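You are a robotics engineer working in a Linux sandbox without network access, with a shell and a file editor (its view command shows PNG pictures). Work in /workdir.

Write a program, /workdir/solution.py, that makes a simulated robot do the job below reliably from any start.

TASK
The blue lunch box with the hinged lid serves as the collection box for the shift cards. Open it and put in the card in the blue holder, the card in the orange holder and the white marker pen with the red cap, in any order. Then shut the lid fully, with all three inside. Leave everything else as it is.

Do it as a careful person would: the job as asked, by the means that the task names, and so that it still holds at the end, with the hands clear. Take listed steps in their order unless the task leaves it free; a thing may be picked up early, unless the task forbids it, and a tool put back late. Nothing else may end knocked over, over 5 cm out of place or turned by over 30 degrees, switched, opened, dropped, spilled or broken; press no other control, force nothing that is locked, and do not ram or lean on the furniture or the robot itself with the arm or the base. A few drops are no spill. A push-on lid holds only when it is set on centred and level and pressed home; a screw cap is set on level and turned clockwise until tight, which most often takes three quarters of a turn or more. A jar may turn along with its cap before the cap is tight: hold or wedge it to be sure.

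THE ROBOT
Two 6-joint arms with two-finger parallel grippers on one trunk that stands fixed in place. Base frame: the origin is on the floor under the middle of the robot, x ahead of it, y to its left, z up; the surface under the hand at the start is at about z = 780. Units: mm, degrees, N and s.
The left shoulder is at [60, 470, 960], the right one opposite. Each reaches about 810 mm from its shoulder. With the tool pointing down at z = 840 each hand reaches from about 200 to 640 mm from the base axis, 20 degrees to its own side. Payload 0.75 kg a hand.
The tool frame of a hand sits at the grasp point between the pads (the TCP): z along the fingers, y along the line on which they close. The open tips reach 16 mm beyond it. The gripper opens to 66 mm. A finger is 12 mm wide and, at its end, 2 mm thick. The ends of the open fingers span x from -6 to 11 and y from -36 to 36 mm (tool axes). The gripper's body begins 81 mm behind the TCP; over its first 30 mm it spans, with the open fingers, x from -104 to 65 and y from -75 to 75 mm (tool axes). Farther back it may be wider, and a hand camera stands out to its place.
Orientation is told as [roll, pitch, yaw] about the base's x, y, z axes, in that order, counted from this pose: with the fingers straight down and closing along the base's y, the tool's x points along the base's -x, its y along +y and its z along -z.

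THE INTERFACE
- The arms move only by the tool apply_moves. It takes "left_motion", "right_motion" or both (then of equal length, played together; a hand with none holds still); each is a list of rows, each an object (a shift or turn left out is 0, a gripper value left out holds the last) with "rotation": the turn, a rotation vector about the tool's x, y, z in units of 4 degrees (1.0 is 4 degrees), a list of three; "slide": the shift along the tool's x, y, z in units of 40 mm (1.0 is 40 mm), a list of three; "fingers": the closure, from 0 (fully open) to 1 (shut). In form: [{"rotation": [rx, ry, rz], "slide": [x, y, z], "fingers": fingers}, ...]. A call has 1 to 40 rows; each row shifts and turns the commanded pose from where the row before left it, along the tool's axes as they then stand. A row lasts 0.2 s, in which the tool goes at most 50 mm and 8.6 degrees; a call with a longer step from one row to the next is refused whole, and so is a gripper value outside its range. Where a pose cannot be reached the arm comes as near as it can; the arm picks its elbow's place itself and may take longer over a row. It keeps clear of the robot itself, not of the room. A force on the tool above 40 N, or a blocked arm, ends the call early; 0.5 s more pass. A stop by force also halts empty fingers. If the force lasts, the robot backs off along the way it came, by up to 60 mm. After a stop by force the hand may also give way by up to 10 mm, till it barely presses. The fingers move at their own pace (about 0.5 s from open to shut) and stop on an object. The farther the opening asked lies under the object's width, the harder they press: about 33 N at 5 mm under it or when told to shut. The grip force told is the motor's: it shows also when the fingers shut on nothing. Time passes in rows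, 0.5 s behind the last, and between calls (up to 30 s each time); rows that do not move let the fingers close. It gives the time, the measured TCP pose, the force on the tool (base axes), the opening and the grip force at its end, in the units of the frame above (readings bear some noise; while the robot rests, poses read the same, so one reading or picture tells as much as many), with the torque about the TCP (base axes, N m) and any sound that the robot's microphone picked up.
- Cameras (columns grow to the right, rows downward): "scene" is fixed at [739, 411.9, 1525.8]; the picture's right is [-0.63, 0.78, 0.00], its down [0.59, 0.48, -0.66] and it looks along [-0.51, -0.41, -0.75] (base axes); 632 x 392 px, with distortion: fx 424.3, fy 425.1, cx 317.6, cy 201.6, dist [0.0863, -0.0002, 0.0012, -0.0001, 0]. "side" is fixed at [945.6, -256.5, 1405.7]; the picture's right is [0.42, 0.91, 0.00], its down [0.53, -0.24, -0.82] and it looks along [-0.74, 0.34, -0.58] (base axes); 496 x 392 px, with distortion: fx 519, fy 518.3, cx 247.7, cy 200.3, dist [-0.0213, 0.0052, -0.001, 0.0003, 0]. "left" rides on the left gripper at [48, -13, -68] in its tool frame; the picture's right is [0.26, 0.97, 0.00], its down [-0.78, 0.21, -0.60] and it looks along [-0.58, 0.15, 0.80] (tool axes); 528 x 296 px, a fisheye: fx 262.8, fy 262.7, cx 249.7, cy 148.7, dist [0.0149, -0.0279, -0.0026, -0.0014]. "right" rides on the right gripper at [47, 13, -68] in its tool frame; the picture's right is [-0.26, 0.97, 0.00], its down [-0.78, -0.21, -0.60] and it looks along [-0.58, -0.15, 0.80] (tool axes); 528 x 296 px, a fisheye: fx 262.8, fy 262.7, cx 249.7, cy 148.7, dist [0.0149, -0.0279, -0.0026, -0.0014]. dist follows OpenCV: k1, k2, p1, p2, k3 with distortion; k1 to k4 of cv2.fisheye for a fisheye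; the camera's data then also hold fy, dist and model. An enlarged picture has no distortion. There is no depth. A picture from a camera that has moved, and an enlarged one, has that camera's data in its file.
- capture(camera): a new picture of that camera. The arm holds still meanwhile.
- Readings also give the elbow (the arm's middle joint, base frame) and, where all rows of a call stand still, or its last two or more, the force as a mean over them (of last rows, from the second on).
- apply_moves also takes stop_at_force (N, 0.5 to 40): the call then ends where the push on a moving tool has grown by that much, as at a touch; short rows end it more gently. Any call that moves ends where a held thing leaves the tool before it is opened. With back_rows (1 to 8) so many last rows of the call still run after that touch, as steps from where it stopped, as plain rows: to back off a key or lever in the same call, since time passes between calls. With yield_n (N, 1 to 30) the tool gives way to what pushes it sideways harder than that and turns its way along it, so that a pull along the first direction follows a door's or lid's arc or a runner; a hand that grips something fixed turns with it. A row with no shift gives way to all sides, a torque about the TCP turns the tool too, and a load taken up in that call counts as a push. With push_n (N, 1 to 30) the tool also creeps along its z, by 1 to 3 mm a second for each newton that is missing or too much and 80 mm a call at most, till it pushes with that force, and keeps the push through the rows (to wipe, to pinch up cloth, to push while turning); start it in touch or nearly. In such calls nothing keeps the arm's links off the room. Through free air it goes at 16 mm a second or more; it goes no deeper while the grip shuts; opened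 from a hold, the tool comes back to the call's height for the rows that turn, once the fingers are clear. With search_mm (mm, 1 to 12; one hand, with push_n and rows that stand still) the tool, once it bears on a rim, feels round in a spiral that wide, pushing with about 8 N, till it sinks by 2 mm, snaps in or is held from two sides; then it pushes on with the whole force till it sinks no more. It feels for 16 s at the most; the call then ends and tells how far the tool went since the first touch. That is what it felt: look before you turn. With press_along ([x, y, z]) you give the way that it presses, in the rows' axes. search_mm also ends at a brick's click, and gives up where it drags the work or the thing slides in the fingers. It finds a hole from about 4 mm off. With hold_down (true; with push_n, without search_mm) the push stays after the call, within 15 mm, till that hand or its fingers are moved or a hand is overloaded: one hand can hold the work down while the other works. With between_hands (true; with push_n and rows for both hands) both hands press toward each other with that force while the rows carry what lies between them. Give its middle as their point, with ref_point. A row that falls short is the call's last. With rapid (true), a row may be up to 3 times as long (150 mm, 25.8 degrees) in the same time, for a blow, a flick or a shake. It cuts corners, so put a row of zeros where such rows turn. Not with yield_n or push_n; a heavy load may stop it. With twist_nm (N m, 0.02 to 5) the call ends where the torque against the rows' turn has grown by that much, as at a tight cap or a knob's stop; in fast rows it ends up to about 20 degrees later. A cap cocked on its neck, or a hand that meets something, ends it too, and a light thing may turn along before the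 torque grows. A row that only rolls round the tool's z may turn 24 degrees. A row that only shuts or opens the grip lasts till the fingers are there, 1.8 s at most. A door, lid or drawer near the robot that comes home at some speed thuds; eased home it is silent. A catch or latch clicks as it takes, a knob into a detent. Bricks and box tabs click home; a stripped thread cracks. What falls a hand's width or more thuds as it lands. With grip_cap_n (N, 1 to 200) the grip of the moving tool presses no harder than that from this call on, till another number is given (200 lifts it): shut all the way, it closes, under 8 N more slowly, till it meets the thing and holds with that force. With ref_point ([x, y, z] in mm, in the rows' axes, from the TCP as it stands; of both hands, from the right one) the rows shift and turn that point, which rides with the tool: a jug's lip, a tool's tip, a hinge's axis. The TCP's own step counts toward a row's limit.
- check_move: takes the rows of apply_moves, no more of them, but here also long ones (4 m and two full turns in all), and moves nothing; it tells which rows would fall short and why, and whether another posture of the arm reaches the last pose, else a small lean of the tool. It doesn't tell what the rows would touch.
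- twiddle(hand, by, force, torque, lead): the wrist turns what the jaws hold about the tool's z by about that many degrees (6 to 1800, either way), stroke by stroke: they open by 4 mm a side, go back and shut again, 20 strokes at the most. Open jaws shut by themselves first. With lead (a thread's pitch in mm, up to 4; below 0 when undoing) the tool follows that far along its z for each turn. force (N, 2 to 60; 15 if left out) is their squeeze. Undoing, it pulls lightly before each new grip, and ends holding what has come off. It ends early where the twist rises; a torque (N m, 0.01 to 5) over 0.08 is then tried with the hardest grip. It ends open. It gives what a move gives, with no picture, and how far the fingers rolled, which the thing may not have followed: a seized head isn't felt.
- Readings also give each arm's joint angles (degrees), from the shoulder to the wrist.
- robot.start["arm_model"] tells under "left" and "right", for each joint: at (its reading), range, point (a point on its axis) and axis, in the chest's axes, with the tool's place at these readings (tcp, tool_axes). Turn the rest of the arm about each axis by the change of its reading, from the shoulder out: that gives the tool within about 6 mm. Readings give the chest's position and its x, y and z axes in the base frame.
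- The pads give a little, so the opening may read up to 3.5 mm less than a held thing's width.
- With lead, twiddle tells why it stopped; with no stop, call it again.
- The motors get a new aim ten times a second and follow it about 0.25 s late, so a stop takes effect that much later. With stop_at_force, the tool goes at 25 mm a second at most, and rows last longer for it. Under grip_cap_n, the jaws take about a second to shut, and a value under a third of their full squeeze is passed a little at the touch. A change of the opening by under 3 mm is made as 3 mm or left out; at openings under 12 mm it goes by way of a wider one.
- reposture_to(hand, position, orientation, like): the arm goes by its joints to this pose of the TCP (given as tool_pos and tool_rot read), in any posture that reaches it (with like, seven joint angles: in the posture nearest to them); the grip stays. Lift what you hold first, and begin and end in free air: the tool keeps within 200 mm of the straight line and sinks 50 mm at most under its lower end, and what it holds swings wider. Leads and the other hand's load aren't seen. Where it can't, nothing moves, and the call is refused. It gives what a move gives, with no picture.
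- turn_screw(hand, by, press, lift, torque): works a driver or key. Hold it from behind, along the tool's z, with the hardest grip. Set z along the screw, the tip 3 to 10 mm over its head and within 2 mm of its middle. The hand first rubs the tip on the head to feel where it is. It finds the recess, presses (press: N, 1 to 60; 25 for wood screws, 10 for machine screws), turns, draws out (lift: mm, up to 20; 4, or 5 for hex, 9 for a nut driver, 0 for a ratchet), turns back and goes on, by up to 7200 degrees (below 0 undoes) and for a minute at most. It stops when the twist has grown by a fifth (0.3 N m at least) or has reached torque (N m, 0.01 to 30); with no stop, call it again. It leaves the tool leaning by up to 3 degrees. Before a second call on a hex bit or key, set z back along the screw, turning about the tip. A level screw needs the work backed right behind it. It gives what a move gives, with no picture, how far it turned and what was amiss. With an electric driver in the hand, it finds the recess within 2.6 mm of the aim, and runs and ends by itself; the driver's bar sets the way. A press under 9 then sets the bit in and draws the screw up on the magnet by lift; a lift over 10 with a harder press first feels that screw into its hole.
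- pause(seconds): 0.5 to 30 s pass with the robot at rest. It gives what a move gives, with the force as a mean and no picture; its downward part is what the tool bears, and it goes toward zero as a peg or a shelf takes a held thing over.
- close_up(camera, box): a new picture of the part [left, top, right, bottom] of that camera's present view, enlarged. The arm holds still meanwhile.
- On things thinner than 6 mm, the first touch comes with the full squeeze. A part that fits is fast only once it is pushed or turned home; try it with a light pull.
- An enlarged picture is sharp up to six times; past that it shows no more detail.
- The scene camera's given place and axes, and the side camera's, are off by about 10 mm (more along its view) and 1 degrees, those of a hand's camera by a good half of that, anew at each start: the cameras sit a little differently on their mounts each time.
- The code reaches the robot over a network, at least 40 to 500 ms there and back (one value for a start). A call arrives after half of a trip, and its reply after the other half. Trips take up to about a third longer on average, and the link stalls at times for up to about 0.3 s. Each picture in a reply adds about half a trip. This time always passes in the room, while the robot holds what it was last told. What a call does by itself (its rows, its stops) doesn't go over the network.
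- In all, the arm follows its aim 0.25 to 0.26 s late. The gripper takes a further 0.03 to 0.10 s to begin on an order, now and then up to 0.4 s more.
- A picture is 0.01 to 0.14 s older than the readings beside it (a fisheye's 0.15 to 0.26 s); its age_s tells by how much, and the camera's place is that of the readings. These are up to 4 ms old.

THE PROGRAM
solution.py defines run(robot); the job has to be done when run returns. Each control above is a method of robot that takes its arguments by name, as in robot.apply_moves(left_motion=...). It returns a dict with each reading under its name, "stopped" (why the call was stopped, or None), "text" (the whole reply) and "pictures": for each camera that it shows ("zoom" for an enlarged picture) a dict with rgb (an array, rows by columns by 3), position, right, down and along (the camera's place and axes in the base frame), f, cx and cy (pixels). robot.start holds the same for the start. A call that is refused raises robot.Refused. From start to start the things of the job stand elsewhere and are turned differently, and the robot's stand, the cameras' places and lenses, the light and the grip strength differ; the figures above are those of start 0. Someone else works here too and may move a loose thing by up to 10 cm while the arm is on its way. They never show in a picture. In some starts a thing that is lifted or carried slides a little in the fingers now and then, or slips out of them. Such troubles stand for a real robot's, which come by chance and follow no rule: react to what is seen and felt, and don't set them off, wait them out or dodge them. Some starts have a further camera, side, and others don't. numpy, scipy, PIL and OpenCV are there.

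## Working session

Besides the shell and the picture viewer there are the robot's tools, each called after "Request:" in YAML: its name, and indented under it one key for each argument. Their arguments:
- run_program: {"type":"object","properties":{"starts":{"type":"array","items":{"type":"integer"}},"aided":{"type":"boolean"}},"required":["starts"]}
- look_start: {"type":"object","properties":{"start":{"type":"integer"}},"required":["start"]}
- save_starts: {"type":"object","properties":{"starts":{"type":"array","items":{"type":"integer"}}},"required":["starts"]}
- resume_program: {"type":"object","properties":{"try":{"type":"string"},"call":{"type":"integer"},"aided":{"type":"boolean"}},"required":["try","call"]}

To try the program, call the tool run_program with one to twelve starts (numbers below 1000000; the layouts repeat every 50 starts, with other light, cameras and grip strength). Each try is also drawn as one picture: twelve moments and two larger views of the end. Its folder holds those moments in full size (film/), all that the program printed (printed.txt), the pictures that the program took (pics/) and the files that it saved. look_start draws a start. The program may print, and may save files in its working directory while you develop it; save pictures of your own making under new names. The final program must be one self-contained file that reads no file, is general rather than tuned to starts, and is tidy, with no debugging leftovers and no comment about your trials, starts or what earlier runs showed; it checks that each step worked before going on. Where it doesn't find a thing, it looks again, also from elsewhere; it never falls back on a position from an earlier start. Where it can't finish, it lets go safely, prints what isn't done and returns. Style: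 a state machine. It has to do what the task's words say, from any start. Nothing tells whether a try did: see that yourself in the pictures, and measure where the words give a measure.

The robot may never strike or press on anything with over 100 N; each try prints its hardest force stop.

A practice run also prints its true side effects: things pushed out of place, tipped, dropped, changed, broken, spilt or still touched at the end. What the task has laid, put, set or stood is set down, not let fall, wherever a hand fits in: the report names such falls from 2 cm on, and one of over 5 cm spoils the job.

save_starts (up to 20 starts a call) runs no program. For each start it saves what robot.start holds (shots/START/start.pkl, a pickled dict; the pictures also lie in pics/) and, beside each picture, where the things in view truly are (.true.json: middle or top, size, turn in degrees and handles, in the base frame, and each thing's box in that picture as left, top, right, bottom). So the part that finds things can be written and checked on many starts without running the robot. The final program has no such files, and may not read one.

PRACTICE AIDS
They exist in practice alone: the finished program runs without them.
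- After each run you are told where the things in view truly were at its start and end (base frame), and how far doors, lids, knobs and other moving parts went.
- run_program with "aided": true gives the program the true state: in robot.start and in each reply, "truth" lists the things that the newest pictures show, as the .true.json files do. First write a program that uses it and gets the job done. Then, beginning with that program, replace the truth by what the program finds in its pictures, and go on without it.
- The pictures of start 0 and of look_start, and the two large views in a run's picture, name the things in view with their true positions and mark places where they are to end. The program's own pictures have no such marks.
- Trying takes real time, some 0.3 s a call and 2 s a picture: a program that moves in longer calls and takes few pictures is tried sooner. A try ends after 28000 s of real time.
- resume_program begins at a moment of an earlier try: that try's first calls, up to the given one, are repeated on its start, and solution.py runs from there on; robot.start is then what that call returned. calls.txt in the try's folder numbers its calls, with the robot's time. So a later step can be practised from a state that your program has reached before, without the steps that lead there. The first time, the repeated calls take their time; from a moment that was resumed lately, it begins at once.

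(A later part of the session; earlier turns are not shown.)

```bash
cd /workdir && cat src/p4_room.py src/p6_arm.py
```

```text
# ---------------------------------------------------------------- the room, and what a pose costs in it

HOPELESS = 50.0
CLUTTER = 25.0
PARK = {hand: np.array([170.0, 260.0 * SIDE[hand], 1060.0]) for hand in HANDS}
PALM = np.vstack([cuboid((-30, 36), np.linspace(-75, 75, 7), (-68, -96)),
                  cuboid((-104, -67), (-25, 25), (-85, -130)),
                  cuboid((65,), (-35, 0, 35), (-68, -92))])
NO_POINTS = np.zeros((0, 3))
BENCH, BENCH_RADIUS = np.array([480.0, 40.0]), 460


def finger_points(width):
    return np.vstack([finger_corners(side, width, back) for side in (1, -1) for back in (0, 14, 28, 42, 58)])


def within(place, half, points):
    return (np.abs(in_place(place, points)[..., :2]) < half).all(-1)


def footprint(name, place):
    return on_table(place, cuboid(*np.linspace(-HALF[name], HALF[name], 15).T, (0,)))


def penalty(value, good, bad):
    """0 where a value is good, 1 where it is bad, and rising steeply beyond."""
    return np.maximum((value - good) / (bad - good), 0) ** 3


class Block:
    """An obstacle: a cuboid with rounded upright edges or, if hollow, the wall around such a cuboid.

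    `gaps` holds a good and a bad distance from it.
    """

    def __init__(self, place, xs, ys, zs, gaps, corner=0.0, lid_angle=0.0, hollow=False):
        self.centre = on_table(place, with_lid(np.mean([xs, ys, zs], axis=1), lid_angle)).astype(np.float32)
        self.axes = (turn(2, place[2]) @ turn(1, -lid_angle)).astype(np.float32)
        self.half = np.ptp([xs, ys, zs], axis=1) / 2
        self.gaps, self.corner, self.hollow = gaps, corner, hollow

    def cost(self, points, radii=0.0):
        x, y, z = (np.abs((points - self.centre) @ axis) - float(half) for axis, half in zip(self.axes.T, self.half))
        side = self.outside(x + self.corner, y + self.corner) - self.corner
        gap = self.outside(-side if self.hollow else side, z)
        return penalty((gap - radii).min(-1), *self.gaps)

    def hides(self, eyes, points):
        """Whether the lines of sight cross this block, taken as a flat plate."""
        eyes, points = (eyes - self.centre) @ self.axes, (points - self.centre) @ self.axes
        share = eyes[..., 2] / (eyes[..., 2] - points[..., 2] + 1e-6)
        crossing = eyes + share[..., None] * (points - eyes)
        return (share > 0) & (share < 1) & (np.abs(crossing[..., :2]) < self.half[:2] + 15).all(-1)

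    @staticmethod
    def outside(a, b):
        """The signed distance from the quadrant a <= 0, b <= 0."""
        return np.sqrt(np.maximum(a, 0) ** 2 + np.maximum(b, 0) ** 2) + np.minimum(np.maximum(a, b), 0)


def body_block(box, gaps=(14, 2)):
    return Block(box, (-70, 70), (-105, 105), (-50, BOX_RIM), gaps, corner=25)


def wall_block(box):
    return Block(box, (-62, 62), (-98, 98), (-50, BOX_RIM), (16, 1), corner=24, hollow=True)


def lid_block(box, angle, gaps=(20, 4)):
    return Block(box, (-70, 73), (-105, 105), (44, BOX_TOP), gaps, corner=25, lid_angle=angle)


def posture_cost(joints):
    slack = np.minimum(joints - JOINT_LOW, JOINT_HIGH - joints)
    limits = penalty(slack, np.array([10, 5, 44, 12, 12, 12]), np.array([2, 0.5, 23, 3, 3, 3])).sum(-1)
    return np.where(slack.min(-1) < 0, HOPELESS, limits + penalty(joints[..., 4], 30, 12))


def pose_cost(hand, position, axes, blocks, points, margin=0.0):
    """How awkward or tight each of many poses is: 0 is easy, 1 is barely possible.

    `points` are those of the fingers and of what they hold, in tool axes.
    """
    size = np.broadcast_shapes(position.shape[:-1], axes.shape[:-2])
    position, axes = np.broadcast_to(position, size + (3,)).reshape(-1, 3), np.broadcast_to(axes, size + (3, 3)).reshape(-1, 3, 3)
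    joints = inverse(hand, position, axes)
    cost = posture_cost(joints)
    local = np.vstack([PALM, points])
    radii = np.concatenate([np.zeros(len(local)), np.full(9, 36)]).astype(np.float32) + np.float32(margin)
    reachable = np.flatnonzero(cost < 8)
    for rows in np.array_split(reachable, len(reachable) // 2000 + 1):
        _, _, elbow, wrist = forward(hand, joints[rows])
        links = [np.linspace(position[rows] - 125 * axes[rows, :, 2], wrist, 3, axis=1), np.linspace(wrist, elbow, 7, axis=1)[:, 1:]]
        body = np.concatenate([position[rows, None] + local @ np.swapaxes(axes[rows], 1, 2), *links], 1).astype(np.float32)
        cost[rows] += penalty(body[:, :len(PALM), 2].min(1) - TABLE, CLUTTER + 12, CLUTTER - 4)
        cost[rows] += sum(block.cost(body, radii) for block in blocks)
    cost[cost >= 8] = HOPELESS
    return cost.reshape(size)


class Scene:
    """What is known of the bench. Places are (x, y, yaw)."""

    def __init__(self):
        self.box = None
        self.lid_open = False
        self.gauge = None
        self.loose = {}
        self.stowed = {}
        self.covered, self.depths = NO_POINTS, None

    def loading(self, box):
        """The same scene with the box standing open at a given place."""
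        scene = copy.copy(self)
        scene.box, scene.lid_open = box, True
        return scene

    def fixtures(self, hand):
        """The robot's own plate, the parked other hand and the height gauge."""
        blocks = [Block((0, 0, 0), (-300, 188), (-620, 620), (-100, 55), (20, 3)),
                  Block(PARK[hand] * [1, -1, 0], (-90, 110), (-200, 200) + SIDE[hand] * np.array([-115, -115]), (255, 620), (40, 5))]
        if self.gauge is not None:
            blocks += [Block(self.gauge, (-90, 90), (-135, 75), (-50, 31), (18, 0)),
                       Block(self.gauge, (-42, 42), (-110, 36), (150, 315), (50, 15)),
                       Block(self.gauge, (-15, 15), (-110, 10), (0, 150), (45, 12))]
        return blocks

    def blocks(self, hand):
        return self.fixtures(hand) + [body_block(self.box), lid_block(self.box, LID_OPEN * self.lid_open)]

    def box_shape(self):
        return OPEN_BOX if self.lid_open else SHUT_BOX

    def map_bench(self, views):
        """Notes the points where no view shows bare bench, other than at the box and the loose things."""
        grid = plane_grid(BENCH, BENCH_RADIUS, 5, 0)
        masks = [cv2.medianBlur(np.uint8(view.shows('table', grid) < 0.4), 3) for view in views]
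        covered = np.all([cv2.dilate(mask, np.ones((3, 3))) for mask in masks], axis=0)
        covered &= ~within(self.box, HALF['box'] + 30, grid)
        for name, place in self.loose.items():
            covered &= ~within(place, HALF[name] + 18, grid)
        self.covered = grid[covered]
        outer, inner = (5 * cv2.distanceTransform(np.uint8(mask), cv2.DIST_L2, 3) for mask in (~covered, covered))
        self.depths = outer - inner

    def fall_cost(self, points):
        """How bad it is to lose a thing over these points: the nearer to clutter or the bench's edge, the worse."""
        cells = (points[..., :2] - BENCH + BENCH_RADIUS) / 5
        return penalty(sample(self.depths, cells.reshape(-1, cells.shape[-2], 2)).reshape(cells.shape[:-1]), 70, -10)

    def obstacles(self, but=()):
        """Points of all that lies on the bench, but for some named things."""
        places = {name: place for name, place in {**self.loose, 'box': self.box}.items() if name not in but}
        return np.vstack([self.covered] + [footprint(name, place) for name, place in places.items()])


# ---------------------------------------------------------------- moving an arm

class Setback(Exception):
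    """A step didn't work out."""


def joint_play(hand, joints):
    """How far a joint's command must lead it: a part for the arm's weight, and one for friction."""
    _, axes, elbow, wrist = forward(hand, joints)
    outward = unit((wrist - shoulder(hand)) * [1, 1, 0])
    ahead, aside = axes[:, 2] @ outward, axes[:, 2] @ np.cross(Z, outward) * SIDE[hand]
    at_elbow = (wrist - elbow) @ outward / 300 + ahead / 4
    at_shoulder = (elbow - shoulder(hand)) @ outward / 300 + at_elbow
    weight = np.array([0, -0.92 * at_shoulder, -0.28 * at_elbow, -0.6 * aside, -0.48 * ahead, 0])
    return weight, np.array([0.19, 0.37 + 0.52 * abs(at_shoulder), 0.57 * abs(at_elbow), 0.14, 0.26, 0.22])


def axes_of(reading):
    return Rotation.from_euler('xyz', reading, degrees=True).as_matrix() @ DOWN


class Arm:
    """One arm with its hand camera.

    The true tool is turned by `twist` (in tool axes) and stands `lift` higher than the motors tell;
    the camera measures both. `position` and `axes` are the true ones.
    """

    def __init__(self, robot, hand):
        self.robot, self.hand = robot, hand
        self.twist, self.lift = np.eye(3), 0.0
        self.bias = np.zeros((2, 6))
        self.command = None
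        self.load = None
        self.mount = None
        self.clicked = False
        self.read(robot.start)
        self.calibrate(robot.start['pictures'][hand])

    def read(self, reply):
        self.reply = reply
        self.told = np.array(reply[self.hand + '_tool_pos']), axes_of(reply[self.hand + '_tool_rot'])
        self.joints = inverse(self.hand, *self.told)
        self.width = reply[self.hand + '_width']
        self.clicked |= 'click' in (reply.get('text') or '')

    @property
    def position(self):
        return self.told[0] + self.lift * Z

    @property
    def axes(self):
        return self.told[1] @ self.twist

    def joints_for(self, positions, axes):
        return inverse(self.hand, positions - self.lift * Z, axes @ self.twist.T).clip(JOINT_LOW + 1, JOINT_HIGH - 0.5)

    def points(self):
        """Points of the fingers and of what they hold, in tool axes."""
        return np.vstack([finger_points(self.width), NO_POINTS if self.load is None else self.load])

    def synchronise(self):
        """Tells the arm its present pose outright, so that the relative rows have a known start."""
        self.command = self.joints + joint_play(self.hand, self.joints)[0]
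        position, axes = forward(self.hand, self.command)[:2]
        self.read(self.robot.reposture_to(
            hand=self.hand, position=position.tolist(), like=list(self.reply[self.hand + '_joint angles']),
            orientation=Rotation.from_matrix(axes @ DOWN).as_euler('xyz', degrees=True).tolist()))

    def send(self, rows):
        self.read(self.robot.apply_moves(**{self.hand + '_motion': rows}))
        if self.reply['stopped']:
            self.command = None
            raise Setback(f'the {self.hand} arm stopped: {self.reply["stopped"]}')

    def follow(self, path, touching=False):
        """Moves through a list of joint angles, one a row, allowing for sag and friction."""
        if self.command is None:
            self.synchronise()
        commands, before = [self.command], self.joints
        way = np.zeros(6)
        for joints in path:
            weight, friction = joint_play(self.hand, joints)
            moving = np.abs(joints - before) > 0.02
            way = np.where(moving, np.sign(joints - before), way)
            low, high = weight + np.outer((-1, 1), friction) + self.bias
            command = joints + np.where(moving, np.where(way > 0, high, low), np.clip(commands[-1] - before, low, high))
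            change = np.abs(command - commands[-1])
            commands += list(steps_to(commands[-1], command, max(change.sum() / 8.4, change[:3].sum() / 3.4)))
            before = joints
        positions, axes = forward(self.hand, np.array(commands + commands[-1:]))[:2]
        rows = [{'rotation': (to_rotvec(axes[row].T @ axes[row + 1]) / 4).tolist(),
                 'slide': ((positions[row + 1] - positions[row]) @ axes[row] / 40).tolist()} for row in range(len(axes) - 1)]
        for first in range(0, len(rows), 40):
            self.send(rows[first:first + 40])
        self.command = commands[-1]
        position, axes = forward(self.hand, path[-1])[:2]
        if norm(position - self.told[0]) > 20 + 8 * touching or norm(to_rotvec(axes.T @ self.told[1])) > 7 + 5 * touching:
            self.command = None
            raise Setback(f'the {self.hand} arm fell short')
        if not touching:
            self.bias = (self.bias + 0.5 * (path[-1] - self.joints) * [way < 0, way > 0]).clip(-0.6, 0.6)

    def route(self, corners):
        """Moves from corner to corner by the joints."""
        path = [self.joints]
        for corner in corners[1:]:
            goal = self.joints_for(*forward(self.hand, corner)[:2])
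            change = np.abs(goal - path[-1])
            path += list(steps_to(path[-1], goal, max(change.sum() / 7.5, change[:3].sum() / 3))) + [goal]
        self.follow(path[1:])

    def line(self, positions, axes=None, step=10.0, touching=False):
        """Moves in straight lines through one pose or several, at most `step` mm a row (one value, or one a pose)."""
        positions = np.reshape(positions, (-1, 3))
        turns = np.broadcast_to(self.axes if axes is None else axes, (len(positions), 3, 3))
        start, start_axes, path = self.position, self.axes, []
        for end, end_axes, length in zip(positions, turns, np.broadcast_to(step, len(positions))):
            change = to_rotvec(end_axes @ start_axes.T)
            shares = steps_to(0, 1, max(norm(end - start) / length, norm(change) / max(4, length / 4)))[:, None]
            path += list(self.joints_for(start + shares * (end - start), from_rotvec(shares * change) @ start_axes))
            start, start_axes = end, end_axes
        self.follow(path, touching)

    def settle(self, position, axes):
        """Goes to a pose in free air and trims what error is left."""
        for _ in range(3):
            self.line(position, axes)
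            if norm(self.position - position) < 1.6:
                break

    def touch_down(self, position, axes, press):
        """Goes down until the fingers bear on something near this position, then leaves only a light push."""
        for depth in (5, 10, 14):
            self.line(position - depth * Z, axes, step=5, touching=True)
            error = self.position[2] - position[2]
            if error + depth > 3.2:
                break
        if error > 11:
            raise Setback('the fingers came down on something')
        self.lift -= error
        self.line(position - press * Z, axes, touching=True)

    def grip(self, width):
        if abs(width - self.width) > 2:
            self.send([{'fingers': 1 - width / OPEN_WIDTH}])

    def calibrate(self, picture):
        """Measures the camera's place on the hand from a picture of the open fingers."""
        view = View(picture)
        view.move(self.told[1].T, self.told[0], -self.told[0])
        support = calibrate_mount(view)
        if self.mount is None or support > self.mount.support:
            self.mount, view.support = view, support

    def masked(self, view):
        """A view in tool axes, with the fingers and what they hold hidden."""
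        view.position, view.axes, view.seen = self.mount.position, self.mount.axes, np.ones_like(view.seen)
        view.hide(finger_parts(self.width) + ([] if self.load is None else [self.load]))
        view.pivot = np.zeros(3)
        return view

    def unobstructed(self):
        """What the camera can see, in tool axes, less a border."""
        view = self.masked(copy.copy(self.mount))
        view.seen = cv2.erode(view.seen, np.ones((15, 15)), borderValue=0)
        return view

    def look(self):
        self.read(self.robot.pause(seconds=0.5))
        picture = self.robot.capture(camera=self.hand)['pictures'][self.hand]
        if self.mount.support < 0.85 and self.width > OPEN_WIDTH - 1:
            self.calibrate(picture)
        view = self.masked(View(picture))
        view.move(self.axes, np.zeros(3), self.position)
        view.doubt, view.tool_axes = (2.5, 4.0), self.axes
        return view

    def correct(self, view, rotation, lift):
        """Takes over what a fit has shown about the hand's true pose, and corrects its view as well."""
        self.twist = self.told[1].T @ rotation @ self.axes
        self.lift += lift
        view.move(rotation, view.pivot, lift * Z)
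```

```bash
cd /workdir && cat src/p2_vision.py src/p3_shapes.py
```

```text
# ---------------------------------------------------------------- pictures

TABLE_COLOUR = np.array([78.0, 155.0, 122.0])


def ramp(values, low, high):
    return np.clip((values - low) / (high - low), 0, 1)


def sample(image, pixels):
    """Image values at an array of pixel positions; zero outside the picture."""
    grid = np.nan_to_num(pixels, nan=-9).clip(-9, 9999).astype(np.float32).reshape(-1, pixels.shape[-2], 2)
    values = cv2.remap(image, grid, None, cv2.INTER_LINEAR, borderMode=cv2.BORDER_CONSTANT)
    return values.reshape(pixels.shape[:-1] + image.shape[2:])


def colour_maps(rgb):
    """How much each pixel looks like each colour, with the bench mat as the white balance."""
    image = cv2.GaussianBlur(rgb.astype(np.float32), (0, 0), 0.6) + 1
    r, g, b = np.moveaxis(image, -1, 0)
    mat = (g - r > 0.25 * g) & (g - b > 0.06 * g) & (g > 60)
    if mat.mean() > 0.02:
        seen = np.median(image[mat], axis=0)
        brightness = np.percentile(g[mat], 70) / seen[1]
        image *= TABLE_COLOUR / seen / brightness
    top, bottom = image.max(-1), image.min(-1)
    hue = (g - b) / np.maximum(r - b, 1)
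    maps = {
        'table': ramp((g - r) / (g + 10), 0.16, 0.3) * ramp((g - b) / (g + 10), 0.02, 0.1),
        'blue': ramp((b - g) / (b + 15), 0.12, 0.2) * ramp(b - r, 15, 35),
        'orange': ramp((r - b) / r, 0.1, 0.25) * ramp(hue, 0.15, 0.3) * ramp(hue, 1.1, 0.85) * ramp(r, 110, 150),
        'red': ramp((r - np.maximum(g, b)) / r, 0.08, 0.2) * ramp(r, 50, 80) * ramp(hue, 0.35, 0.2),
        'white': ramp(bottom, 95, 150) * ramp((top - bottom) / top, 0.32, 0.2),
        'dark': ramp(top, 125, 95) * ramp(top - bottom, 38, 24),
        'darkness': -top / 100,
        'blueness': (b - g) / 80,
        'paleness': (r + b - 2 * g) / 110,
        'redness': (r - g) / 110,
        'whiteness': bottom / 130,
        'anything': np.ones_like(top),
    }
    maps['not blue'] = 1 - maps['blue']
    usual = np.median((g - r)[maps['blue'] >= maps['blue'].max()])
    maps['vivid blue'] = maps['blue'] * ramp(g - r - usual, 7, 14)
    maps['pen'] = np.maximum(maps['red'], ramp(bottom, 70, 110) * (1 - maps['table']) * (1 - maps['blue']))
    return {name: values.astype(np.float32) for name, values in maps.items()}


class View:
    """A picture with its camera's lens and place.

    `doubt` is how far that place may be off: in tilt about `pivot`, and in height.
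    """

    def __init__(self, picture):
        self.rgb = picture['rgb']
        self.maps = colour_maps(self.rgb)
        self.position = np.array(picture['position'], float)
        axes = np.column_stack([picture['right'], picture['down'], picture['along']])
        self.axes = Rotation.from_matrix(axes).as_matrix()
        self.focal = np.array([picture['f'], picture.get('fy', picture['f'])])
        self.centre = np.array([picture['cx'], picture['cy']])
        self.fisheye = picture.get('model') == 'fisheye'
        self.distortion = np.pad(np.array(picture.get('dist', []), float), (0, 5))[:5]
        self.seen = np.ones(self.rgb.shape[:2], np.float32)
        self.pivot, self.doubt = self.position, (0.7, 12.0)

    def move(self, rotation, pivot, shift):
        self.position = pivot + rotation @ (self.position - pivot) + shift
        self.pivot = pivot + rotation @ (self.pivot - pivot) + shift
        self.axes = rotation @ self.axes

    def shows(self, colour, points):
        return sample(self.maps[colour] * self.seen, self.project(points))

    def project(self, points):
        x, y, z = np.moveaxis((points - self.position) @ self.axes, -1, 0)
        k = self.distortion
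        if self.fisheye:
            radius = np.hypot(x, y) + 1e-9
            angle = np.arctan2(radius, z)
            scale = angle * np.polyval([k[3], k[2], k[1], k[0], 1], angle ** 2) / radius
            flat, valid = np.stack([x * scale, y * scale], -1), angle < 1.15
        else:
            x, y = x / z, y / z
            square = x * x + y * y
            scale = np.polyval([k[4], k[1], k[0], 1], square)
            flat = np.stack([x * scale + 2 * k[2] * x * y + k[3] * (square + 2 * x * x),
                             y * scale + 2 * k[3] * x * y + k[2] * (square + 2 * y * y)], -1)
            valid = (z > 0) & (square < 1.5)
        return np.where(valid[..., None], flat * self.focal + self.centre, np.nan)

    def flatten(self, points, towards):
        """Distortion-free image coordinates for a camera that faces a given point."""
        along = unit(towards - self.position)
        right = unit(np.cross(self.axes[:, 1], along))
        local = (points - self.position) @ np.column_stack([right, np.cross(along, right), along])
        return (1000 * local[:, :2] / np.maximum(local[:, 2:], 1)).astype(np.float32)

    def cast(self, points, level):
        """Where the rays through these points meet a level plane."""
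        rays = points - self.position
        return self.position + rays * (level - self.position[2]) / np.minimum(rays[:, 2:], -20)

    def hide(self, parts, margin=2):
        """Marks the image of these convex parts as telling nothing about what lies behind them."""
        for part in parts:
            hull = cv2.convexHull(self.flatten(part, part.mean(0)), returnPoints=False).ravel()
            rim = np.linspace(part[hull], part[np.roll(hull, -1)], 8, axis=1).reshape(-1, 3)
            pixels = self.project(rim)
            pixels = pixels[np.isfinite(pixels[:, 0])].round().astype(np.int32)
            if len(pixels) > 2:
                cv2.fillPoly(self.seen, [pixels], 0)
                cv2.polylines(self.seen, [pixels], True, 0, 2 * margin)

    def outline(self, parts, spacing):
        """Points on the outline of a union of convex parts, and the outline's direction there."""
        towards = np.vstack(parts).mean(0)
        flats = [self.flatten(part, towards) for part in parts]
        hulls = [cv2.convexHull(flat, returnPoints=False).ravel() for flat in flats]
        points, directions = [], []
        for index, (part, hull) in enumerate(zip(parts, hulls)):
            starts, steps = part[hull], part[np.roll(hull, -1)] - part[hull]
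            lengths = norm(np.roll(flats[index][hull], -1, 0) - flats[index][hull])
            ends = np.cumsum(lengths)
            marks = np.arange(0, ends[-1], 1000 * spacing / norm(towards - self.position))
            edge = np.searchsorted(ends, marks, side='right')
            rim = starts[edge] + steps[edge] * (1 - (ends[edge] - marks) / lengths[edge])[:, None]
            flat_rim, free = self.flatten(rim, towards), np.ones(len(rim), bool)
            for other in range(len(parts)):
                if other != index:
                    corners = flats[other][hulls[other]]
                    sides, offsets = np.roll(corners, -1, 0) - corners, flat_rim[:, None] - corners
                    free &= (sides[:, 0] * offsets[..., 1] - sides[:, 1] * offsets[..., 0] < 0).any(1)
            points.append(rim[free])
            directions.append(unit(steps[edge])[free])
        return np.vstack(points), np.vstack(directions)

    def edges(self, points, directions, reach, contrast, inside, outside):
        """The nearest edge across the outline at each point: place, outward normal and strength."""
        pixels = self.project(points)
        tangents = unit(self.project(points + 0.2 * directions) - pixels)
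        normals = np.column_stack([tangents[:, 1], -tangents[:, 0]])
        offsets = np.arange(-reach - 4, reach + 4.1, 0.5)
        lines = pixels[:, None] + offsets[:, None] * normals[:, None]
        profile, seen = sample(contrast, lines), sample(self.seen, lines)
        drop = profile[:, 6:-10] - profile[:, 10:-6]
        inner, outer = sample(inside, lines) * seen, sample(outside, lines) * seen
        fitting = np.maximum(inner[:, :-16], inner[:, 4:-12]) * np.maximum(outer[:, 16:], outer[:, 12:-4])
        score = drop * fitting * np.exp(-0.7 * (offsets[8:-8] / reach) ** 2)
        rows, best = np.arange(len(points)), score[:, 1:-1].argmax(1) + 1
        before, peak, after = drop[rows, best - 1], drop[rows, best], drop[rows, best + 1]
        shift = np.clip(0.25 * (after - before) / np.maximum(2 * peak - before - after, 1e-4), -0.7, 0.7)
        found = pixels + (offsets[8:-8][best] + shift)[:, None] * normals
        return np.nan_to_num(found), np.nan_to_num(normals), ramp(peak * fitting[rows, best], 0.06, 0.2)


def least_squares(residuals, start, weights, spread, scale):
    """Robust Gauss-Newton steps on pixel residuals; spread is each unknown's prior deviation from zero."""
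    x = np.array(start, float)
    for _ in range(4):
        error = np.nan_to_num(residuals(x), nan=1e3)
        slopes = np.nan_to_num(np.column_stack([(residuals(x + step) - error) / 0.01 for step in 0.01 * np.eye(len(x))]))
        trust = 0.3 * weights / (1 + (error / scale) ** 2) ** 2 / max(scale, 1)
        normal = slopes.T @ (slopes * trust[:, None]) + np.diag(1 / np.square(spread))
        x -= np.linalg.solve(normal, slopes.T @ (trust * error) + x / np.square(spread))
    return x, np.nan_to_num(residuals(x), nan=1e3), np.sqrt(np.diag(np.linalg.inv(normal)))


# ---------------------------------------------------------------- shapes and finding them

class Shape:
    """What a thing looks like, in its own frame (origin on the table under its middle).

    patches: (colour, convex part), painted in order, for the coarse search.
    contours: (convex parts, contrast map, inner colour, outer colour), for the edge fit.
    """

    def __init__(self, patches, contours, level, period):
        self.patches, self.contours, self.level, self.period = patches, contours, level, period

    def parts(self, place):
        return [on_table(place, part) for _, part in self.patches]


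def card_shape(colour, contrast, face_up=True):
    holder, label = cuboid((-43, 43), (-27, 27), (0.4, 5.6)), cuboid((-36, 36), (-20, 20), (6,))
    patches, contours = [(colour, holder)], [([holder], contrast, colour, 'table')]
    if face_up:
        patches.append(('white', label))
        contours.append(([label], 'whiteness', 'white', colour))
    return Shape(patches, contours, 5, 180)


def pen_shape():
    barrel, cap = rod(0, (-67.5, 21), 8.2, (0, 8.6)), rod(0, (21, 66.5), 9, (0, 9))
    return Shape([('white', barrel), ('red', cap)], [([barrel, cap], 'paleness', 'pen', 'table')], 9, 360)


# The box's own x axis points to the side with the lip.
HINGE = np.array([-71.0, 0.0, 44.0])
LID_OPEN = 105.0
LIP, LIP_RADIUS = np.array([71.5, 0.0, 51.0]), 3.5
BOX_FLOOR, BOX_RIM, BOX_TOP = 4.0, 43.0, 67.0


def with_lid(points, angle):
    """Points on the shut lid, after it has swung up by this angle."""
    return (np.asarray(points, float) - HINGE) @ turn(1, -angle).T + HINGE


def box_shape(lid_angle):
    body = np.vstack([rounded_ring(63, 99, 23, 0), rounded_ring(69, 105, 25, BOX_RIM)])
    lid = np.vstack([rounded_ring(69, 105, 25, 44), rounded_ring(66.5, 102.5, 24, 63.5), rounded_ring(60, 96, 22, BOX_TOP)])
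    lip = rod(1, (-33, 33), LIP_RADIUS, LIP[::2])
    parts = [body, with_lid(lid, lid_angle), with_lid(lip, lid_angle)]
    return Shape([('blue', part) for part in parts], [(parts, 'blueness', 'blue', 'not blue')], 35, 360 if lid_angle else 180)


ITEMS = {'blue card': card_shape('blue', 'blueness'), 'orange card': card_shape('orange', 'redness'), 'pen': pen_shape()}
BACKS = {'blue card': card_shape('blue', 'blueness', False), 'orange card': card_shape('orange', 'redness', False)}
BACKS_IN_BOX = {**BACKS, 'blue card': card_shape('vivid blue', 'blueness', False)}
SHUT_BOX, OPEN_BOX = box_shape(0), box_shape(LID_OPEN)
SIZE = {'blue card': (86, 54, 6), 'orange card': (86, 54, 6), 'pen': (135, 18, 18), 'box': (142, 210, BOX_TOP)}
HALF = {name: np.array(size[:2]) / 2 for name, size in SIZE.items()}


def plane_grid(centre, radius, cell, level):
    steps = np.arange(-(radius // cell), radius // cell + 1) * cell
    x, y = np.meshgrid(centre[0] + steps, centre[1] + steps)
    return np.dstack([x, y, np.full(x.shape, TABLE + level)])


def search(view, shape, centre, radius, yaws=None, surround='table', cell=3.0):
    """The score (0 to 1) and place of the best match of a shape within a radius of a point."""
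    yaws = np.arange(0, shape.period, 7.5) if yaws is None else yaws
    outlines = [[view.cast(part, TABLE + shape.level)[:, :2] - centre[:2] for part in shape.parts([*centre[:2], yaw])]
                for yaw in yaws]
    half = int(min(max(np.abs(np.vstack(outline)).max() for outline in outlines), 330) / cell) + 7
    grid = plane_grid(centre, radius + half * cell, cell, shape.level)
    pixels = view.project(grid)
    known = sample(view.seen * (1 - view.maps['dark']), pixels)
    colours = list(dict.fromkeys(colour for colour, _ in shape.patches))
    evidence = [sample(view.maps[colour], pixels) * known + 0.3 * (1 - known) for colour in colours]
    if len(colours) > 1:
        evidence[0] = cv2.dilate(evidence[0], np.ones((2, 2)))
    around = sample(view.maps[surround], pixels) * known + 0.6 * (1 - known)
    within = norm(grid[half:-half, half:-half, :2] - centre[:2]) <= radius
    best = (0.0, np.array([*centre[:2], yaws[0]]))
    for yaw, outline in zip(yaws, outlines):
        template = np.zeros((2 * half + 1, 2 * half + 1), np.uint8)
        for (colour, _), corners in zip(shape.patches, outline):
            hull = cv2.convexHull(np.round(16 * (corners / cell + half)).astype(np.int32))
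            cv2.fillConvexPoly(template, hull, colours.index(colour) + 1, shift=4)
        distance = cv2.distanceTransform((template == 0).astype(np.uint8), cv2.DIST_L2, 3) * cell
        masks = [template == index + 1 for index in range(len(colours))] + [(distance > 2) & (distance < 13)]
        score = within.astype(np.float32)
        for image, mask in zip(evidence + [around], masks):
            score *= cv2.matchTemplate(image, np.float32(mask / max(mask.sum(), 1)), cv2.TM_CCORR)
        row, column = np.unravel_index(score.argmax(), score.shape)
        if score[row, column] > best[0]:
            best = (float(score[row, column]), np.array([*grid[row + half, column + half, :2], yaw]))
    return best


class Fit:
    """A shape fitted to its edges in a view, together with the view's own error in height and tilt.

    The camera truly stands `lift` higher than told and is turned by `tilt` about its pivot.
    `support` is the share of the visible outline that lies on an edge in the picture.
    """

    def __init__(self, view, shape, place, slack=14.0, doubt=(40, 40, 20)):
        self.view, self.guess = copy.copy(view), np.array(place, float)
        spread = np.array([*doubt, view.doubt[0], view.doubt[0], view.doubt[1]])
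        per_mm = view.focal[0] / norm(on_table(place, [0, 0, shape.level]) - view.position)
        reach = max(slack * per_mm, 5)
        x = np.zeros(6)
        for reach in np.maximum(reach * np.array([1, 1, 0.6, 0.35, 0.2, 0.1]), 2.5).round():
            points, found, normals, weights = self.match(shape, x, reach, max(3.0, 1.5 / per_mm))
            x, error, self.deviation = least_squares(
                lambda x: ((view.project(self.as_seen(x, points)) - found) * normals).sum(1), x, weights, spread, reach / 3)
        self.place, self.tilt, self.lift = self.guess + x[:3], from_rotvec([x[3], x[4], 0]), x[5]
        self.x = x
        visible = sample(view.seen, view.project(self.as_seen(x, points)))
        self.support = float(np.mean(weights * (np.abs(error) < 1 + 0.7 * per_mm)) / max(visible.mean(), 0.4))

    def as_seen(self, x, points):
        """Where the thing's own points appear to lie, to the uncorrected camera."""
        offsets = on_table(self.guess + x[:3], points) - x[5] * Z - self.view.pivot
        return self.view.pivot + offsets @ from_rotvec([x[3], x[4], 0])

    def match(self, shape, x, reach, spacing):
        origin, *axes = self.as_seen(x, np.vstack([np.zeros(3), np.eye(3)]))
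        matches = []
        for parts, *maps in shape.contours:
            points, directions = self.view.outline([self.as_seen(x, part) for part in parts], spacing)
            edges = self.view.edges(points, directions, reach, *(self.view.maps[name] for name in maps))
            matches.append(((points - origin) @ (np.array(axes) - origin).T, *edges))
        return [np.concatenate(column) for column in zip(*matches)]


def find(view, shape, centre, radius, yaws=None, cell=3.0):
    """The shape's Fit within a radius of a point, or None if the view doesn't show it there."""
    score, place = search(view, shape, centre, radius, yaws, cell=cell)
    if score < 0.22:
        return None
    fit = Fit(view, shape, place)
    fit.score = score
    return fit


def best_fit(fits):
    return max((fit for fit in fits if fit is not None), key=lambda fit: fit.score * fit.support, default=None)


def find_lunch_box(view, shape, centre, radius, yaws, support=0.0):
    """The same for the box, given a least support: its best coarse matches are refined and compared."""
    matches = sorted((search(view, shape, centre, radius, [yaw], cell=6) for yaw in yaws), key=lambda match: -match[0])
    fits = []
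    for score, place in matches[:5]:
        fit = find(view, shape, place, 24, place[2] + np.arange(-8, 9, 4), cell=4) if score > 0.8 * matches[0][0] else None
        if fit is not None and fit.support > support:
            fits.append(fit)
            if fit.support > 0.85:
                break
    return best_fit(fits)


def find_gauge(views):
    """The score and the place of the height gauge: a dark base with a white anvil, and a head over it."""
    marks = [('dark', rounded_ring(70, 80, 20, 30)[::2] - 20 * Y), ('dark', rounded_ring(48, 48, 48, 30)[::3]),
             ('white', rounded_ring(22, 22, 22, 31)[::3]), ('dark', cuboid((-32, 0, 32), (-5, 15), (180, 250)))]
    grid = plane_grid((680, -100), 320, 8, 0).reshape(-1, 1, 3)
    score = sum(sample((view.maps[colour] - 0.5) * view.seen, view.project(grid + points)).mean(1)
                for view in views for colour, points in marks)
    return score.max(), grid[score.argmax(), 0] * [1, 1, 0]


def front_evidence(fit):
    """Above zero if the lip is on the fitted box's +x side and the hinges on its -x side."""
    view = fit.view
    shade = np.log(cv2.GaussianBlur(view.rgb[..., 2].astype(np.float32), (0, 0), 0.6) + 10)
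    usable = (1 - view.maps['dark']) * (1 - view.maps['white']) * (1 - view.maps['red']) * view.seen

    def step(side, depth, heights, lighter, darker):
        """How much lighter one stretch of a long wall is than its neighbour, on both halves of the wall."""
        steps = []
        for half in (1, -1):
            stretches = [cuboid([side * depth], half * np.linspace(*span, 6), heights) for span in (lighter, darker)]
            pixels = view.project(fit.as_seen(fit.x, np.array(stretches)))
            if sample(usable, pixels).mean(1).min() > 0.7:
                steps.append(np.subtract(*sample(shade, pixels).mean(1)))
        return np.clip(np.mean(steps), -0.3, 0.3) if steps else 0.0

    def lip_like(side):
        lip = step(side, 73, (51, 52.5, 54), (10, 28), (42, 60))
        plate = step(side, 70.5, (30, 33, 36), (28, 35), (12, 22))
        hinge = step(side, 72.5, (41, 43, 45), (43, 60), (28, 34))
        return lip + plate - hinge

    return lip_like(1) - lip_like(-1)


# ---------------------------------------------------------------- the hand and its camera

OPEN_WIDTH = 66.0
TIP = np.array([4.2, 0.0, 16.0])


def finger_corners(side, width, back):
    """The four corners of a finger's section, `back` mm behind its tip, in tool axes."""
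    outer = width / 2 + 0.3 + min(0.46 * back, 27.5)
    inner = width / 2 + 0.08 * back
    return cuboid((-0.9 - min(0.34 * back, 25), 9.3 + min(0.22 * back, 20)), (side * inner, side * outer), (16 - back,))


def finger_parts(width):
    return [np.vstack([finger_corners(side, width, back) for back in backs])
            for side in (1, -1) for backs in ((0, 30), (30, 58))]


def finger_edges():
    """The straight edges of the open fingers that the hand camera sees: points and directions."""
    points, directions = [], []
    for side in (1, -1):
        near, far = np.array([9.3, side * 33.16, 16]), np.array([-0.95, side * 33.0, 16])
        ridge, pad = np.array([0.198, side * 0.451, -1]), np.array([-0.331, side * 0.083, -1])
        for start, end, count in ((near + 24 * ridge, near + ridge, 14),
                                  (0.8 * near + 0.2 * far, 0.2 * near + 0.8 * far, 6),
                                  (far + 1.5 * pad, far + 30 * pad, 14)):
            points.append(np.linspace(start, end, count))
            directions.append(np.tile(-side * unit(end - start), (count, 1)))
    return np.vstack(points), np.vstack(directions)


def calibrate_mount(view):
    """Corrects a hand camera's place (given in tool axes) by the open fingers that it shows.

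    Returns the share of the fingers' edges that was found.
    """
    points, directions = finger_edges()
    pixels, dark = view.project(points), view.maps['dark']
    tangents = unit(view.project(points + 0.2 * directions) - pixels)
    across = 5 * np.column_stack([tangents[:, 1], -tangents[:, 0]])
    shifts = cuboid(np.arange(-18, 19, 2), np.arange(-16, 17, 2), np.arange(-24, 25, 3))
    pixels = view.project(points[::2] - shifts[:, None])
    scores = (sample(dark, pixels - across[::2]) * (1 - sample(dark, pixels + across[::2]))).mean(1)
    x = np.concatenate([shifts[scores.argmax()], np.zeros(3)])

    def as_seen(x):
        return (points - view.position - x[:3]) @ from_rotvec(x[3:]) + view.position

    for reach in (12, 7, 4, 3):
        found, normals, weights = view.edges(as_seen(x), directions, reach, view.maps['darkness'], dark, 1 - dark)
        x, error, _ = least_squares(lambda x: ((view.project(as_seen(x)) - found) * normals).sum(1),
                                    x, weights, np.array([5, 5, 7, 0.5, 0.5, 0.5]), reach / 3)
    view.position, view.axes = view.position + x[:3], from_rotvec(x[3:]) @ view.axes
    return float(np.mean(weights * (np.abs(error) < 1.5)))
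```

```bash
cd /workdir && cat src/p1_geometry.py dev/debug.py dev/inject.py dev/build.sh dev/ed.py dev/show.sh; ls; ls runs 2>/dev/null | tail -20
```

```text
"""Put both shift cards and the marker pen into the lunch box, then shut it.

The fixed cameras give the layout, a planner picks arm and hand poses that are in reach
and clear of the room, and the hand cameras give the last millimetres before each contact.
Units are mm and degrees; poses are (position, rotation matrix) in the base frame.
"""
import copy
import itertools
from collections import Counter, namedtuple

import cv2
import numpy as np
from scipy.spatial import cKDTree
from scipy.spatial.transform import Rotation

TABLE = 780.0
X, Y, Z = np.eye(3)
HANDS = ('left', 'right')
SIDE = {'left': 1, 'right': -1}
DOWN = np.diag([-1.0, 1.0, -1.0])


# ---------------------------------------------------------------- geometry

def turn(axis, degrees):
    """Rotation matrices about a coordinate axis (0, 1 or 2), for one angle or many."""
    angle = np.radians(np.asarray(degrees, float))
    i, j = (axis + 1) % 3, (axis + 2) % 3
    matrix = np.zeros(angle.shape + (3, 3))
    matrix[..., axis, axis] = 1
    matrix[..., i, i] = matrix[..., j, j] = np.cos(angle)
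    matrix[..., j, i] = np.sin(angle)
    matrix[..., i, j] = -np.sin(angle)
    return matrix


def from_rotvec(degrees):
    return Rotation.from_rotvec(degrees, degrees=True).as_matrix()


def to_rotvec(matrix):
    return Rotation.from_matrix(matrix).as_rotvec(degrees=True)


def wrap(degrees, period=360.0):
    return (degrees + period / 2) % period - period / 2


def norm(vectors):
    return np.linalg.norm(vectors, axis=-1)


def unit(vectors):
    return vectors / norm(vectors)[..., None]


def steps_to(start, end, count):
    """count evenly spaced values after start, the last of them being end."""
    return np.linspace(start, end, max(int(np.ceil(count)), 1) + 1)[1:]


def on_table(place, points):
    """Points of a thing that stands on the table at place = (x, y, yaw), in the base frame."""
    return np.asarray(points, float) @ turn(2, place[2]).T + [place[0], place[1], TABLE]


def in_place(place, points):
    """The reverse of on_table."""
    return (np.asarray(points, float) - [place[0], place[1], TABLE]) @ turn(2, place[2])


def cuboid(xs, ys, zs):
    return np.array(list(itertools.product(xs, ys, zs)), float)


def rounded_ring(half_x, half_y, radius, z):
    angles = np.radians([quarter * 90 + step for quarter in range(4) for step in range(0, 91, 15)])
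    corners = np.repeat([[1, 1], [-1, 1], [-1, -1], [1, -1]], 7, axis=0) * [half_x - radius, half_y - radius]
    xy = corners + radius * np.column_stack([np.cos(angles), np.sin(angles)])
    return np.column_stack([xy, np.full(len(xy), z)])


def rod(axis, ends, radius, centre):
    """A cylinder along a coordinate axis; centre holds the two other coordinates."""
    angles = np.radians(np.arange(0, 360, 22.5))
    disc = np.asarray(centre) + radius * np.column_stack([np.cos(angles), np.sin(angles)])
    return np.vstack([np.insert(disc, axis, end, axis=1) for end in ends])


# ---------------------------------------------------------------- arm kinematics

UPPER_ARM, FOREARM, HAND = np.hypot(300.0, 60.0), 300.0, 199.8
ELBOW_BEND = np.degrees(np.arctan2(60.0, 300.0))
JOINT_LOW = np.array([-170, -100, 20, -170, -100, -170.0])
JOINT_HIGH = np.array([170, 68, 170, 170, 122, 170.0])


def shoulder(hand):
    return np.array([60.0, 470.0 * SIDE[hand], 960.0])


def forward(hand, joints):
    """TCP position, tool axes, elbow and wrist for one set of six joint angles or many."""
    q, side = np.moveaxis(np.asarray(joints, float), -1, 0), SIDE[hand]
    waist = turn(2, -side * q[0])
    elbow = shoulder(hand) + UPPER_ARM * (waist @ turn(1, q[1] + ELBOW_BEND))[..., 2]
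    forearm = waist @ turn(1, q[1] + q[2])
    wrist = elbow + FOREARM * forearm[..., 2]
    axes = forearm @ turn(2, -side * q[3]) @ turn(1, q[4]) @ turn(2, -side * q[5])
    return wrist + HAND * axes[..., 2], axes, elbow, wrist


def inverse(hand, position, axes):
    """Joint angles, elbow up, for one pose or many; an arm that falls short comes out straight."""
    side = SIDE[hand]
    wrist = position - HAND * axes[..., 2] - shoulder(hand)
    x, y, z = np.moveaxis(wrist, -1, 0)
    cosine = (norm(wrist) ** 2 - UPPER_ARM ** 2 - FOREARM ** 2) / (2 * UPPER_ARM * FOREARM)
    bend = np.arccos(np.clip(cosine, -1, 1))
    lean = np.arctan2(np.hypot(x, y), z) - np.arctan2(FOREARM * np.sin(bend), UPPER_ARM + FOREARM * np.cos(bend))
    heading, lean, bend = np.degrees([np.arctan2(y, x), lean, bend])
    rest = np.swapaxes(turn(2, heading) @ turn(1, lean + bend), -1, -2) @ axes
    roll = np.degrees(np.arctan2(rest[..., 1, 2], rest[..., 0, 2]))
    pitch = np.degrees(np.arccos(np.clip(rest[..., 2, 2], -1, 1)))
    spin = np.degrees(np.arctan2(rest[..., 2, 1], -rest[..., 2, 0]))
    return np.stack([-side * heading, lean - ELBOW_BEND, bend + ELBOW_BEND, -side * roll, pitch, -side * spin], -1)


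# ======== debug wrapper
import pickle, time, os
np.set_printoptions(precision=1, suppress=True, linewidth=200)
LOG = open('log.txt', 'w'); TR = {}; T0 = time.time(); NPIC = [0]
def log(*a):
    print(*a, file=LOG, flush=True)
def note_truth(r):
    cards = []
    for t in r.get('truth', []) or []:
        if 'lid' in t['name'] and 'pivot' in t:
            u = -np.cross(t['axis'], Z); c = np.array(t['pivot']) + 71 * u
            TR['box'] = np.array([c[0], c[1], np.degrees(np.arctan2(u[1], u[0]))]); TR['lid'] = t['now']
        if t['name'] == 'shift card holder': cards.append(np.array([*t['centre'][:2], t['yaw'], t['centre'][2] - TABLE]))
        if t['name'] == 'marker pen': TR['pen'] = np.array([*t['centre'][:2], t['yaw'], t['centre'][2] - TABLE])
        if 'plunger' in t['name']: TR['gauge'] = np.array([*t['centre'][:2], 0])
    if cards: TR['cards'] = cards
def terr(name, place):
    if name == 'box':
        if 'box' not in TR: return ''
        e = place - TR['box']; e[2] = wrap(e[2]); return e
    c = [TR['pen']] if name == 'pen' and 'pen' in TR else TR.get('cards', []) if name != 'pen' else []
    if not c: return ''
    t = min(c, key=lambda t: norm(t[:2] - place[:2])); e = place - t[:3]; e[2] = wrap(e[2], 180); return e
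class Spy:
    def __init__(s, r): s.r = r; s.start = r.start; s.Refused = r.Refused; note_truth(r.start); s.n = 0
    def __getattr__(s, k):
        def f(**a):
            r = getattr(s.r, k)(**a); note_truth(r); s.n += 1
            h = [l for l in (r.get('text') or '').split('\n') if 'heard' in l]
            if h: log('   call', s.n, h, 'lid', TR.get('lid'))
            if r.get('stopped'): log('   call', s.n, 'STOPPED', r['stopped'])
            return r
        return f
def wrapf(owner, name, after):
    old = getattr(owner, name) if not isinstance(owner, dict) else owner[name]
    def new(*a, **k):
        r = old(*a, **k); after(r, *a, **k); return r
    new.__name__ = name
    if isinstance(owner, dict): owner[name] = new
    else: setattr(owner, name, new)
SHN = {id(v): k for k, v in {**ITEMS, **{k + ' back': v for k, v in BACKS.items()}, 'blue card vivid': BACKS_IN_BOX['blue card'], 'shut': SHUT_BOX, 'open': OPEN_BOX}.items()}
def after_find(f, view, shape, centre, radius, yaws=None, *a, **k):
    n = SHN.get(id(shape), '?')
    if k: return
    cam = 'H' if view.fisheye else 'F%d' % view.rgb.shape[1]
    log('     find', cam, n, radius, None if f is None else ('sc %.2f sup %.2f' % (f.score, f.support), f.place, 'err', terr('box' if n in ('shut', 'open') else n, f.place), 'x', f.x[3:]).__repr__().replace('array', '').replace("'", ''))
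wrapf(globals(), 'find', after_find); wrapf(globals(), 'find_lunch_box', after_find)
wrapf(globals(), 'front_evidence', lambda r, f: log('     front %.2f' % r, f.place))
def after_search(r, view, shape, centre, radius, yaws=None, surround='table', cell=3):
    if surround != 'table': log('     inside %.2f' % r[0], r[1], terr(SHN.get(id(shape)), r[1]))
wrapf(globals(), 'search', after_search)
wrapf(globals(), 'find_gauge', lambda r, v: log('     gauge %.2f' % r[0], r[1], TR.get('gauge')))
wrapf(globals(), 'plan_look', lambda r, sc, arm, pts, pos, *a: log('     lookout', r.hand, '%.1f' % r.cost, r.position - pos))
wrapf(globals(), 'plan_lid', lambda r, sc, box, k: log('     plan_lid', k[0].__name__, r.hand, '%.1f' % r.cost, r.width) if box is sc.box else 0)
DUMP = []
_look = Arm.look
def look2(arm):
    v = _look(arm); v.dump = dict(rgb=v.rgb, position=v.position.copy(), axes=v.axes.copy(), pivot=v.pivot.copy(), seen=v.seen.astype(bool), focal=v.focal, centre=v.centre, dist=v.distortion, hand=arm.hand, told=arm.told, twist=arm.twist, lift=arm.lift, truth=copy.deepcopy(TR), load=arm.load is not None, width=arm.width); arm.last = v.dump
    return v
Arm.look = look2
_sb = Job.sight_box
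def sight_box2(j, arm, *a):
    prior = j.scene.box.copy(); f = _sb(j, arm, *a); DUMP.append(dict(arm.last, kind='open' if j.scene.lid_open else 'shut', prior=prior, place=None if f is None else f.place, twist2=arm.twist, lift2=arm.lift))
    log('    sight box', None if f is None else ('sup %.2f' % f.support, 'err', terr('box', f.place), 'dev', f.deviation).__repr__().replace('array', '').replace("'", ''), 'twist', to_rotvec(arm.twist), 'lift %.1f' % arm.lift); return f
Job.sight_box = sight_box2
def after_item(r, j, arm, name, *a):
    DUMP.append(dict(arm.last, kind=name, place=j.scene.loose[name], err=terr(name, j.scene.loose[name]), twist2=arm.twist, lift2=arm.lift))
    log('    sight', name, 'twist', to_rotvec(arm.twist), 'lift %.1f' % arm.lift)
wrapf(Job, 'sight_item', after_item)
def after_moved(r, j):
    note = ''
    arm = next((a for a in j.arms.values() if a.load is not None), None)
    if arm is not None:
        name = j.plan.name
        c = arm.position + arm.axes @ arm.load.mean(0); ts = [TR['pen']] if name == 'pen' and 'pen' in TR else TR.get('cards', [])
        if ts:
            t = min(ts, key=lambda t: norm(t[:2] - c[:2])); note = ('true-believed', np.array([t[0], t[1], t[3] + TABLE]) - c, 'underside', t[3] - SIZE[name][2] / 2, 'pick lift %.1f box lift %.1f' % (getattr(j, 'pick_lift', np.nan), arm.lift), 'box off', terr('box', j.scene.box + j.error_at_box[2]))
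    log('    GATE moved', r, *note)
wrapf(Job, 'box_has_moved', after_moved)
wrapf(Job, 'pick', lambda r, j: setattr(j, 'pick_lift', j.arms[j.plan.hand].lift))
wrapf(globals(), 'plan_transport', lambda r, sc, arm, p, a, c: log('     transport %.1f of %.1f' % (r[0], np.ravel(c)[r[1] if np.size(c) > 1 else 0]), 'len %.0f' % norm(np.diff(r[2], axis=0)).sum(), 'spin %.0f' % (16 * to_rotvec(r[3][1] @ r[3][0].T)[2])))
wrapf(Arm, 'touch_down', lambda r, arm, *a: log('    touched: lift %.1f' % arm.lift))
wrapf(Job, 'play', lambda r, j, st, pl, *a: log('    played', st.name, 'reached', r, 'lid', TR.get('lid'), 'box', TR.get('box')))
def after_line(r, arm, positions, axes=None, step=10, touching=False):
    if touching: log('     line', arm.hand, 'off', arm.position - np.reshape(positions, (-1, 3))[-1], 'F', arm.reply[arm.hand + '_wrist_force'], 'w', arm.width)
wrapf(Arm, 'line', after_line)
wrapf(Arm, 'grip', lambda r, arm, w: log('     grip', w, arm.width) if w == 0 else 0)
def state_wrap(name):
    old = getattr(Job, name)
    def new(j):
        p = j.plan
        extra = (p.name, p.hand, '%.1f' % p.cost, getattr(p, 'grip', ''), getattr(p, 'into_box', '')) if name in ('pick', 'drag', 'stow', 'set_down') else ()
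        log('[%d %.0fs]' % (j.robot.n, time.time() - T0), name, *extra)
        try: r = old(j)
        except Exception as e:
            log('   EXC', repr(e)); raise
        if name in ('survey', 'find_box'):
            sc = j.scene; log('    =', 'open' if sc.lid_open else 'shut', TR.get('lid'), 'box', sc.box, terr('box', sc.box), 'home', j.home, 'front %.2f' % j.front, {n[:1]: p.round().tolist() for n, p in sc.loose.items()}, list(sc.stowed))
        if name == 'choose' and j.berth is not None and norm(j.berth - j.scene.box) > 5: log('    berth', j.berth - j.scene.box)
        return r
    new.__name__ = name; setattr(Job, name, new)
for n in 'find_box survey search choose drag open_lid aim pick set_down stow shut_lid press_lid recover finish'.split(): state_wrap(n)
def run(robot):
    j = Job(Spy(robot)); j.run(); pickle.dump(DUMP, open('dump.pkl', 'wb')); print({k: v for k, v in j.counts.items() if k not in ('survey', 'choose', 'find_box', 'finish')}, '%.0fs' % (time.time() - T0))

# ======== injected drops
SHARES = {0: None}
_lay = Job.lay; DONE = set()
def lay2(j, arm, place, level):
    name = j.plan.name
    if level > 0 and name not in DONE:
        DONE.add(name)
        position, axes = grip_pose(name, place, level, j.plan.grip); above = position * [1, 1, 0] + arm.position * Z
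        way = np.linspace(arm.position, above, 60); centre = way + arm.axes @ arm.load.mean(0)
        depth = (HALF['box'] - np.abs(in_place(j.scene.box, centre)[:, :2])).min(1)
        want = MODE[len(DONE) - 1]
        if want is not None: arm.line(way[np.abs(depth - want).argmin()], axes, step=22, touching=True)
        arm.grip(SIZE[name][1] + 8); arm.grip(0); log('   INJECTED', name, want)
        for c in j.cameras: j.robot.capture(camera=c)
        log('     truth', [in_place(TR['box'], np.array([t[0], t[1], t[3] + TABLE])) for t in TR['cards'] + [TR['pen']]])
        raise Setback('injected')
    _lay(j, arm, place, level)
Job.lay = lay2
#!/bin/bash
cd /workdir; if [ "$1" = final ]; then cat src/p*.py > solution.py; else cat src/p*.py dev/debug.py > solution.py; fi
python3 -c "
import ast;ast.parse(open('solution.py').read())"; python3 -m pyflakes solution.py 2>/dev/null; wc -l solution.py
P1,P2,P3,P4,P5,P6,P7=['/workdir/src/'+n+'.py' for n in 'p1_geometry p2_vision p3_shapes p4_room p5_plans p6_arm p7_job'.split()]
D='/workdir/dev/debug.py'
def sub(f,a,b):
    s=open(f).read(); assert s.count(a)==1,(f,a,s.count(a)); open(f,'w').write(s.replace(a,b))
def between(f,a,b,new):
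    s=open(f).read(); i=s.index(a); j=s.index(b,i) if b else len(s); open(f,'w').write(s[:i]+new+s[j:])
#!/bin/bash
grep -v "find F\|lookout\|plan_lid\|choose\|survey$\|gauge\|     front\|grip 0.0" /workdir/runs/$1/log.txt | sed -E 's/ +/ /g; s/\[ /[/g' | cut -c1-${2:-170}
dev
pics
runs
shots
solution.py
src
start0
tmp
024_start21
024_start7
025_start12
025_start18
025_start24
025_start27
025_start30
025_start31
025_start33
025_start34
025_start36
025_start39
026_start51
026_start65
026_start78
026_start85
027_start64
027_start72
027_start85
027_start88
```

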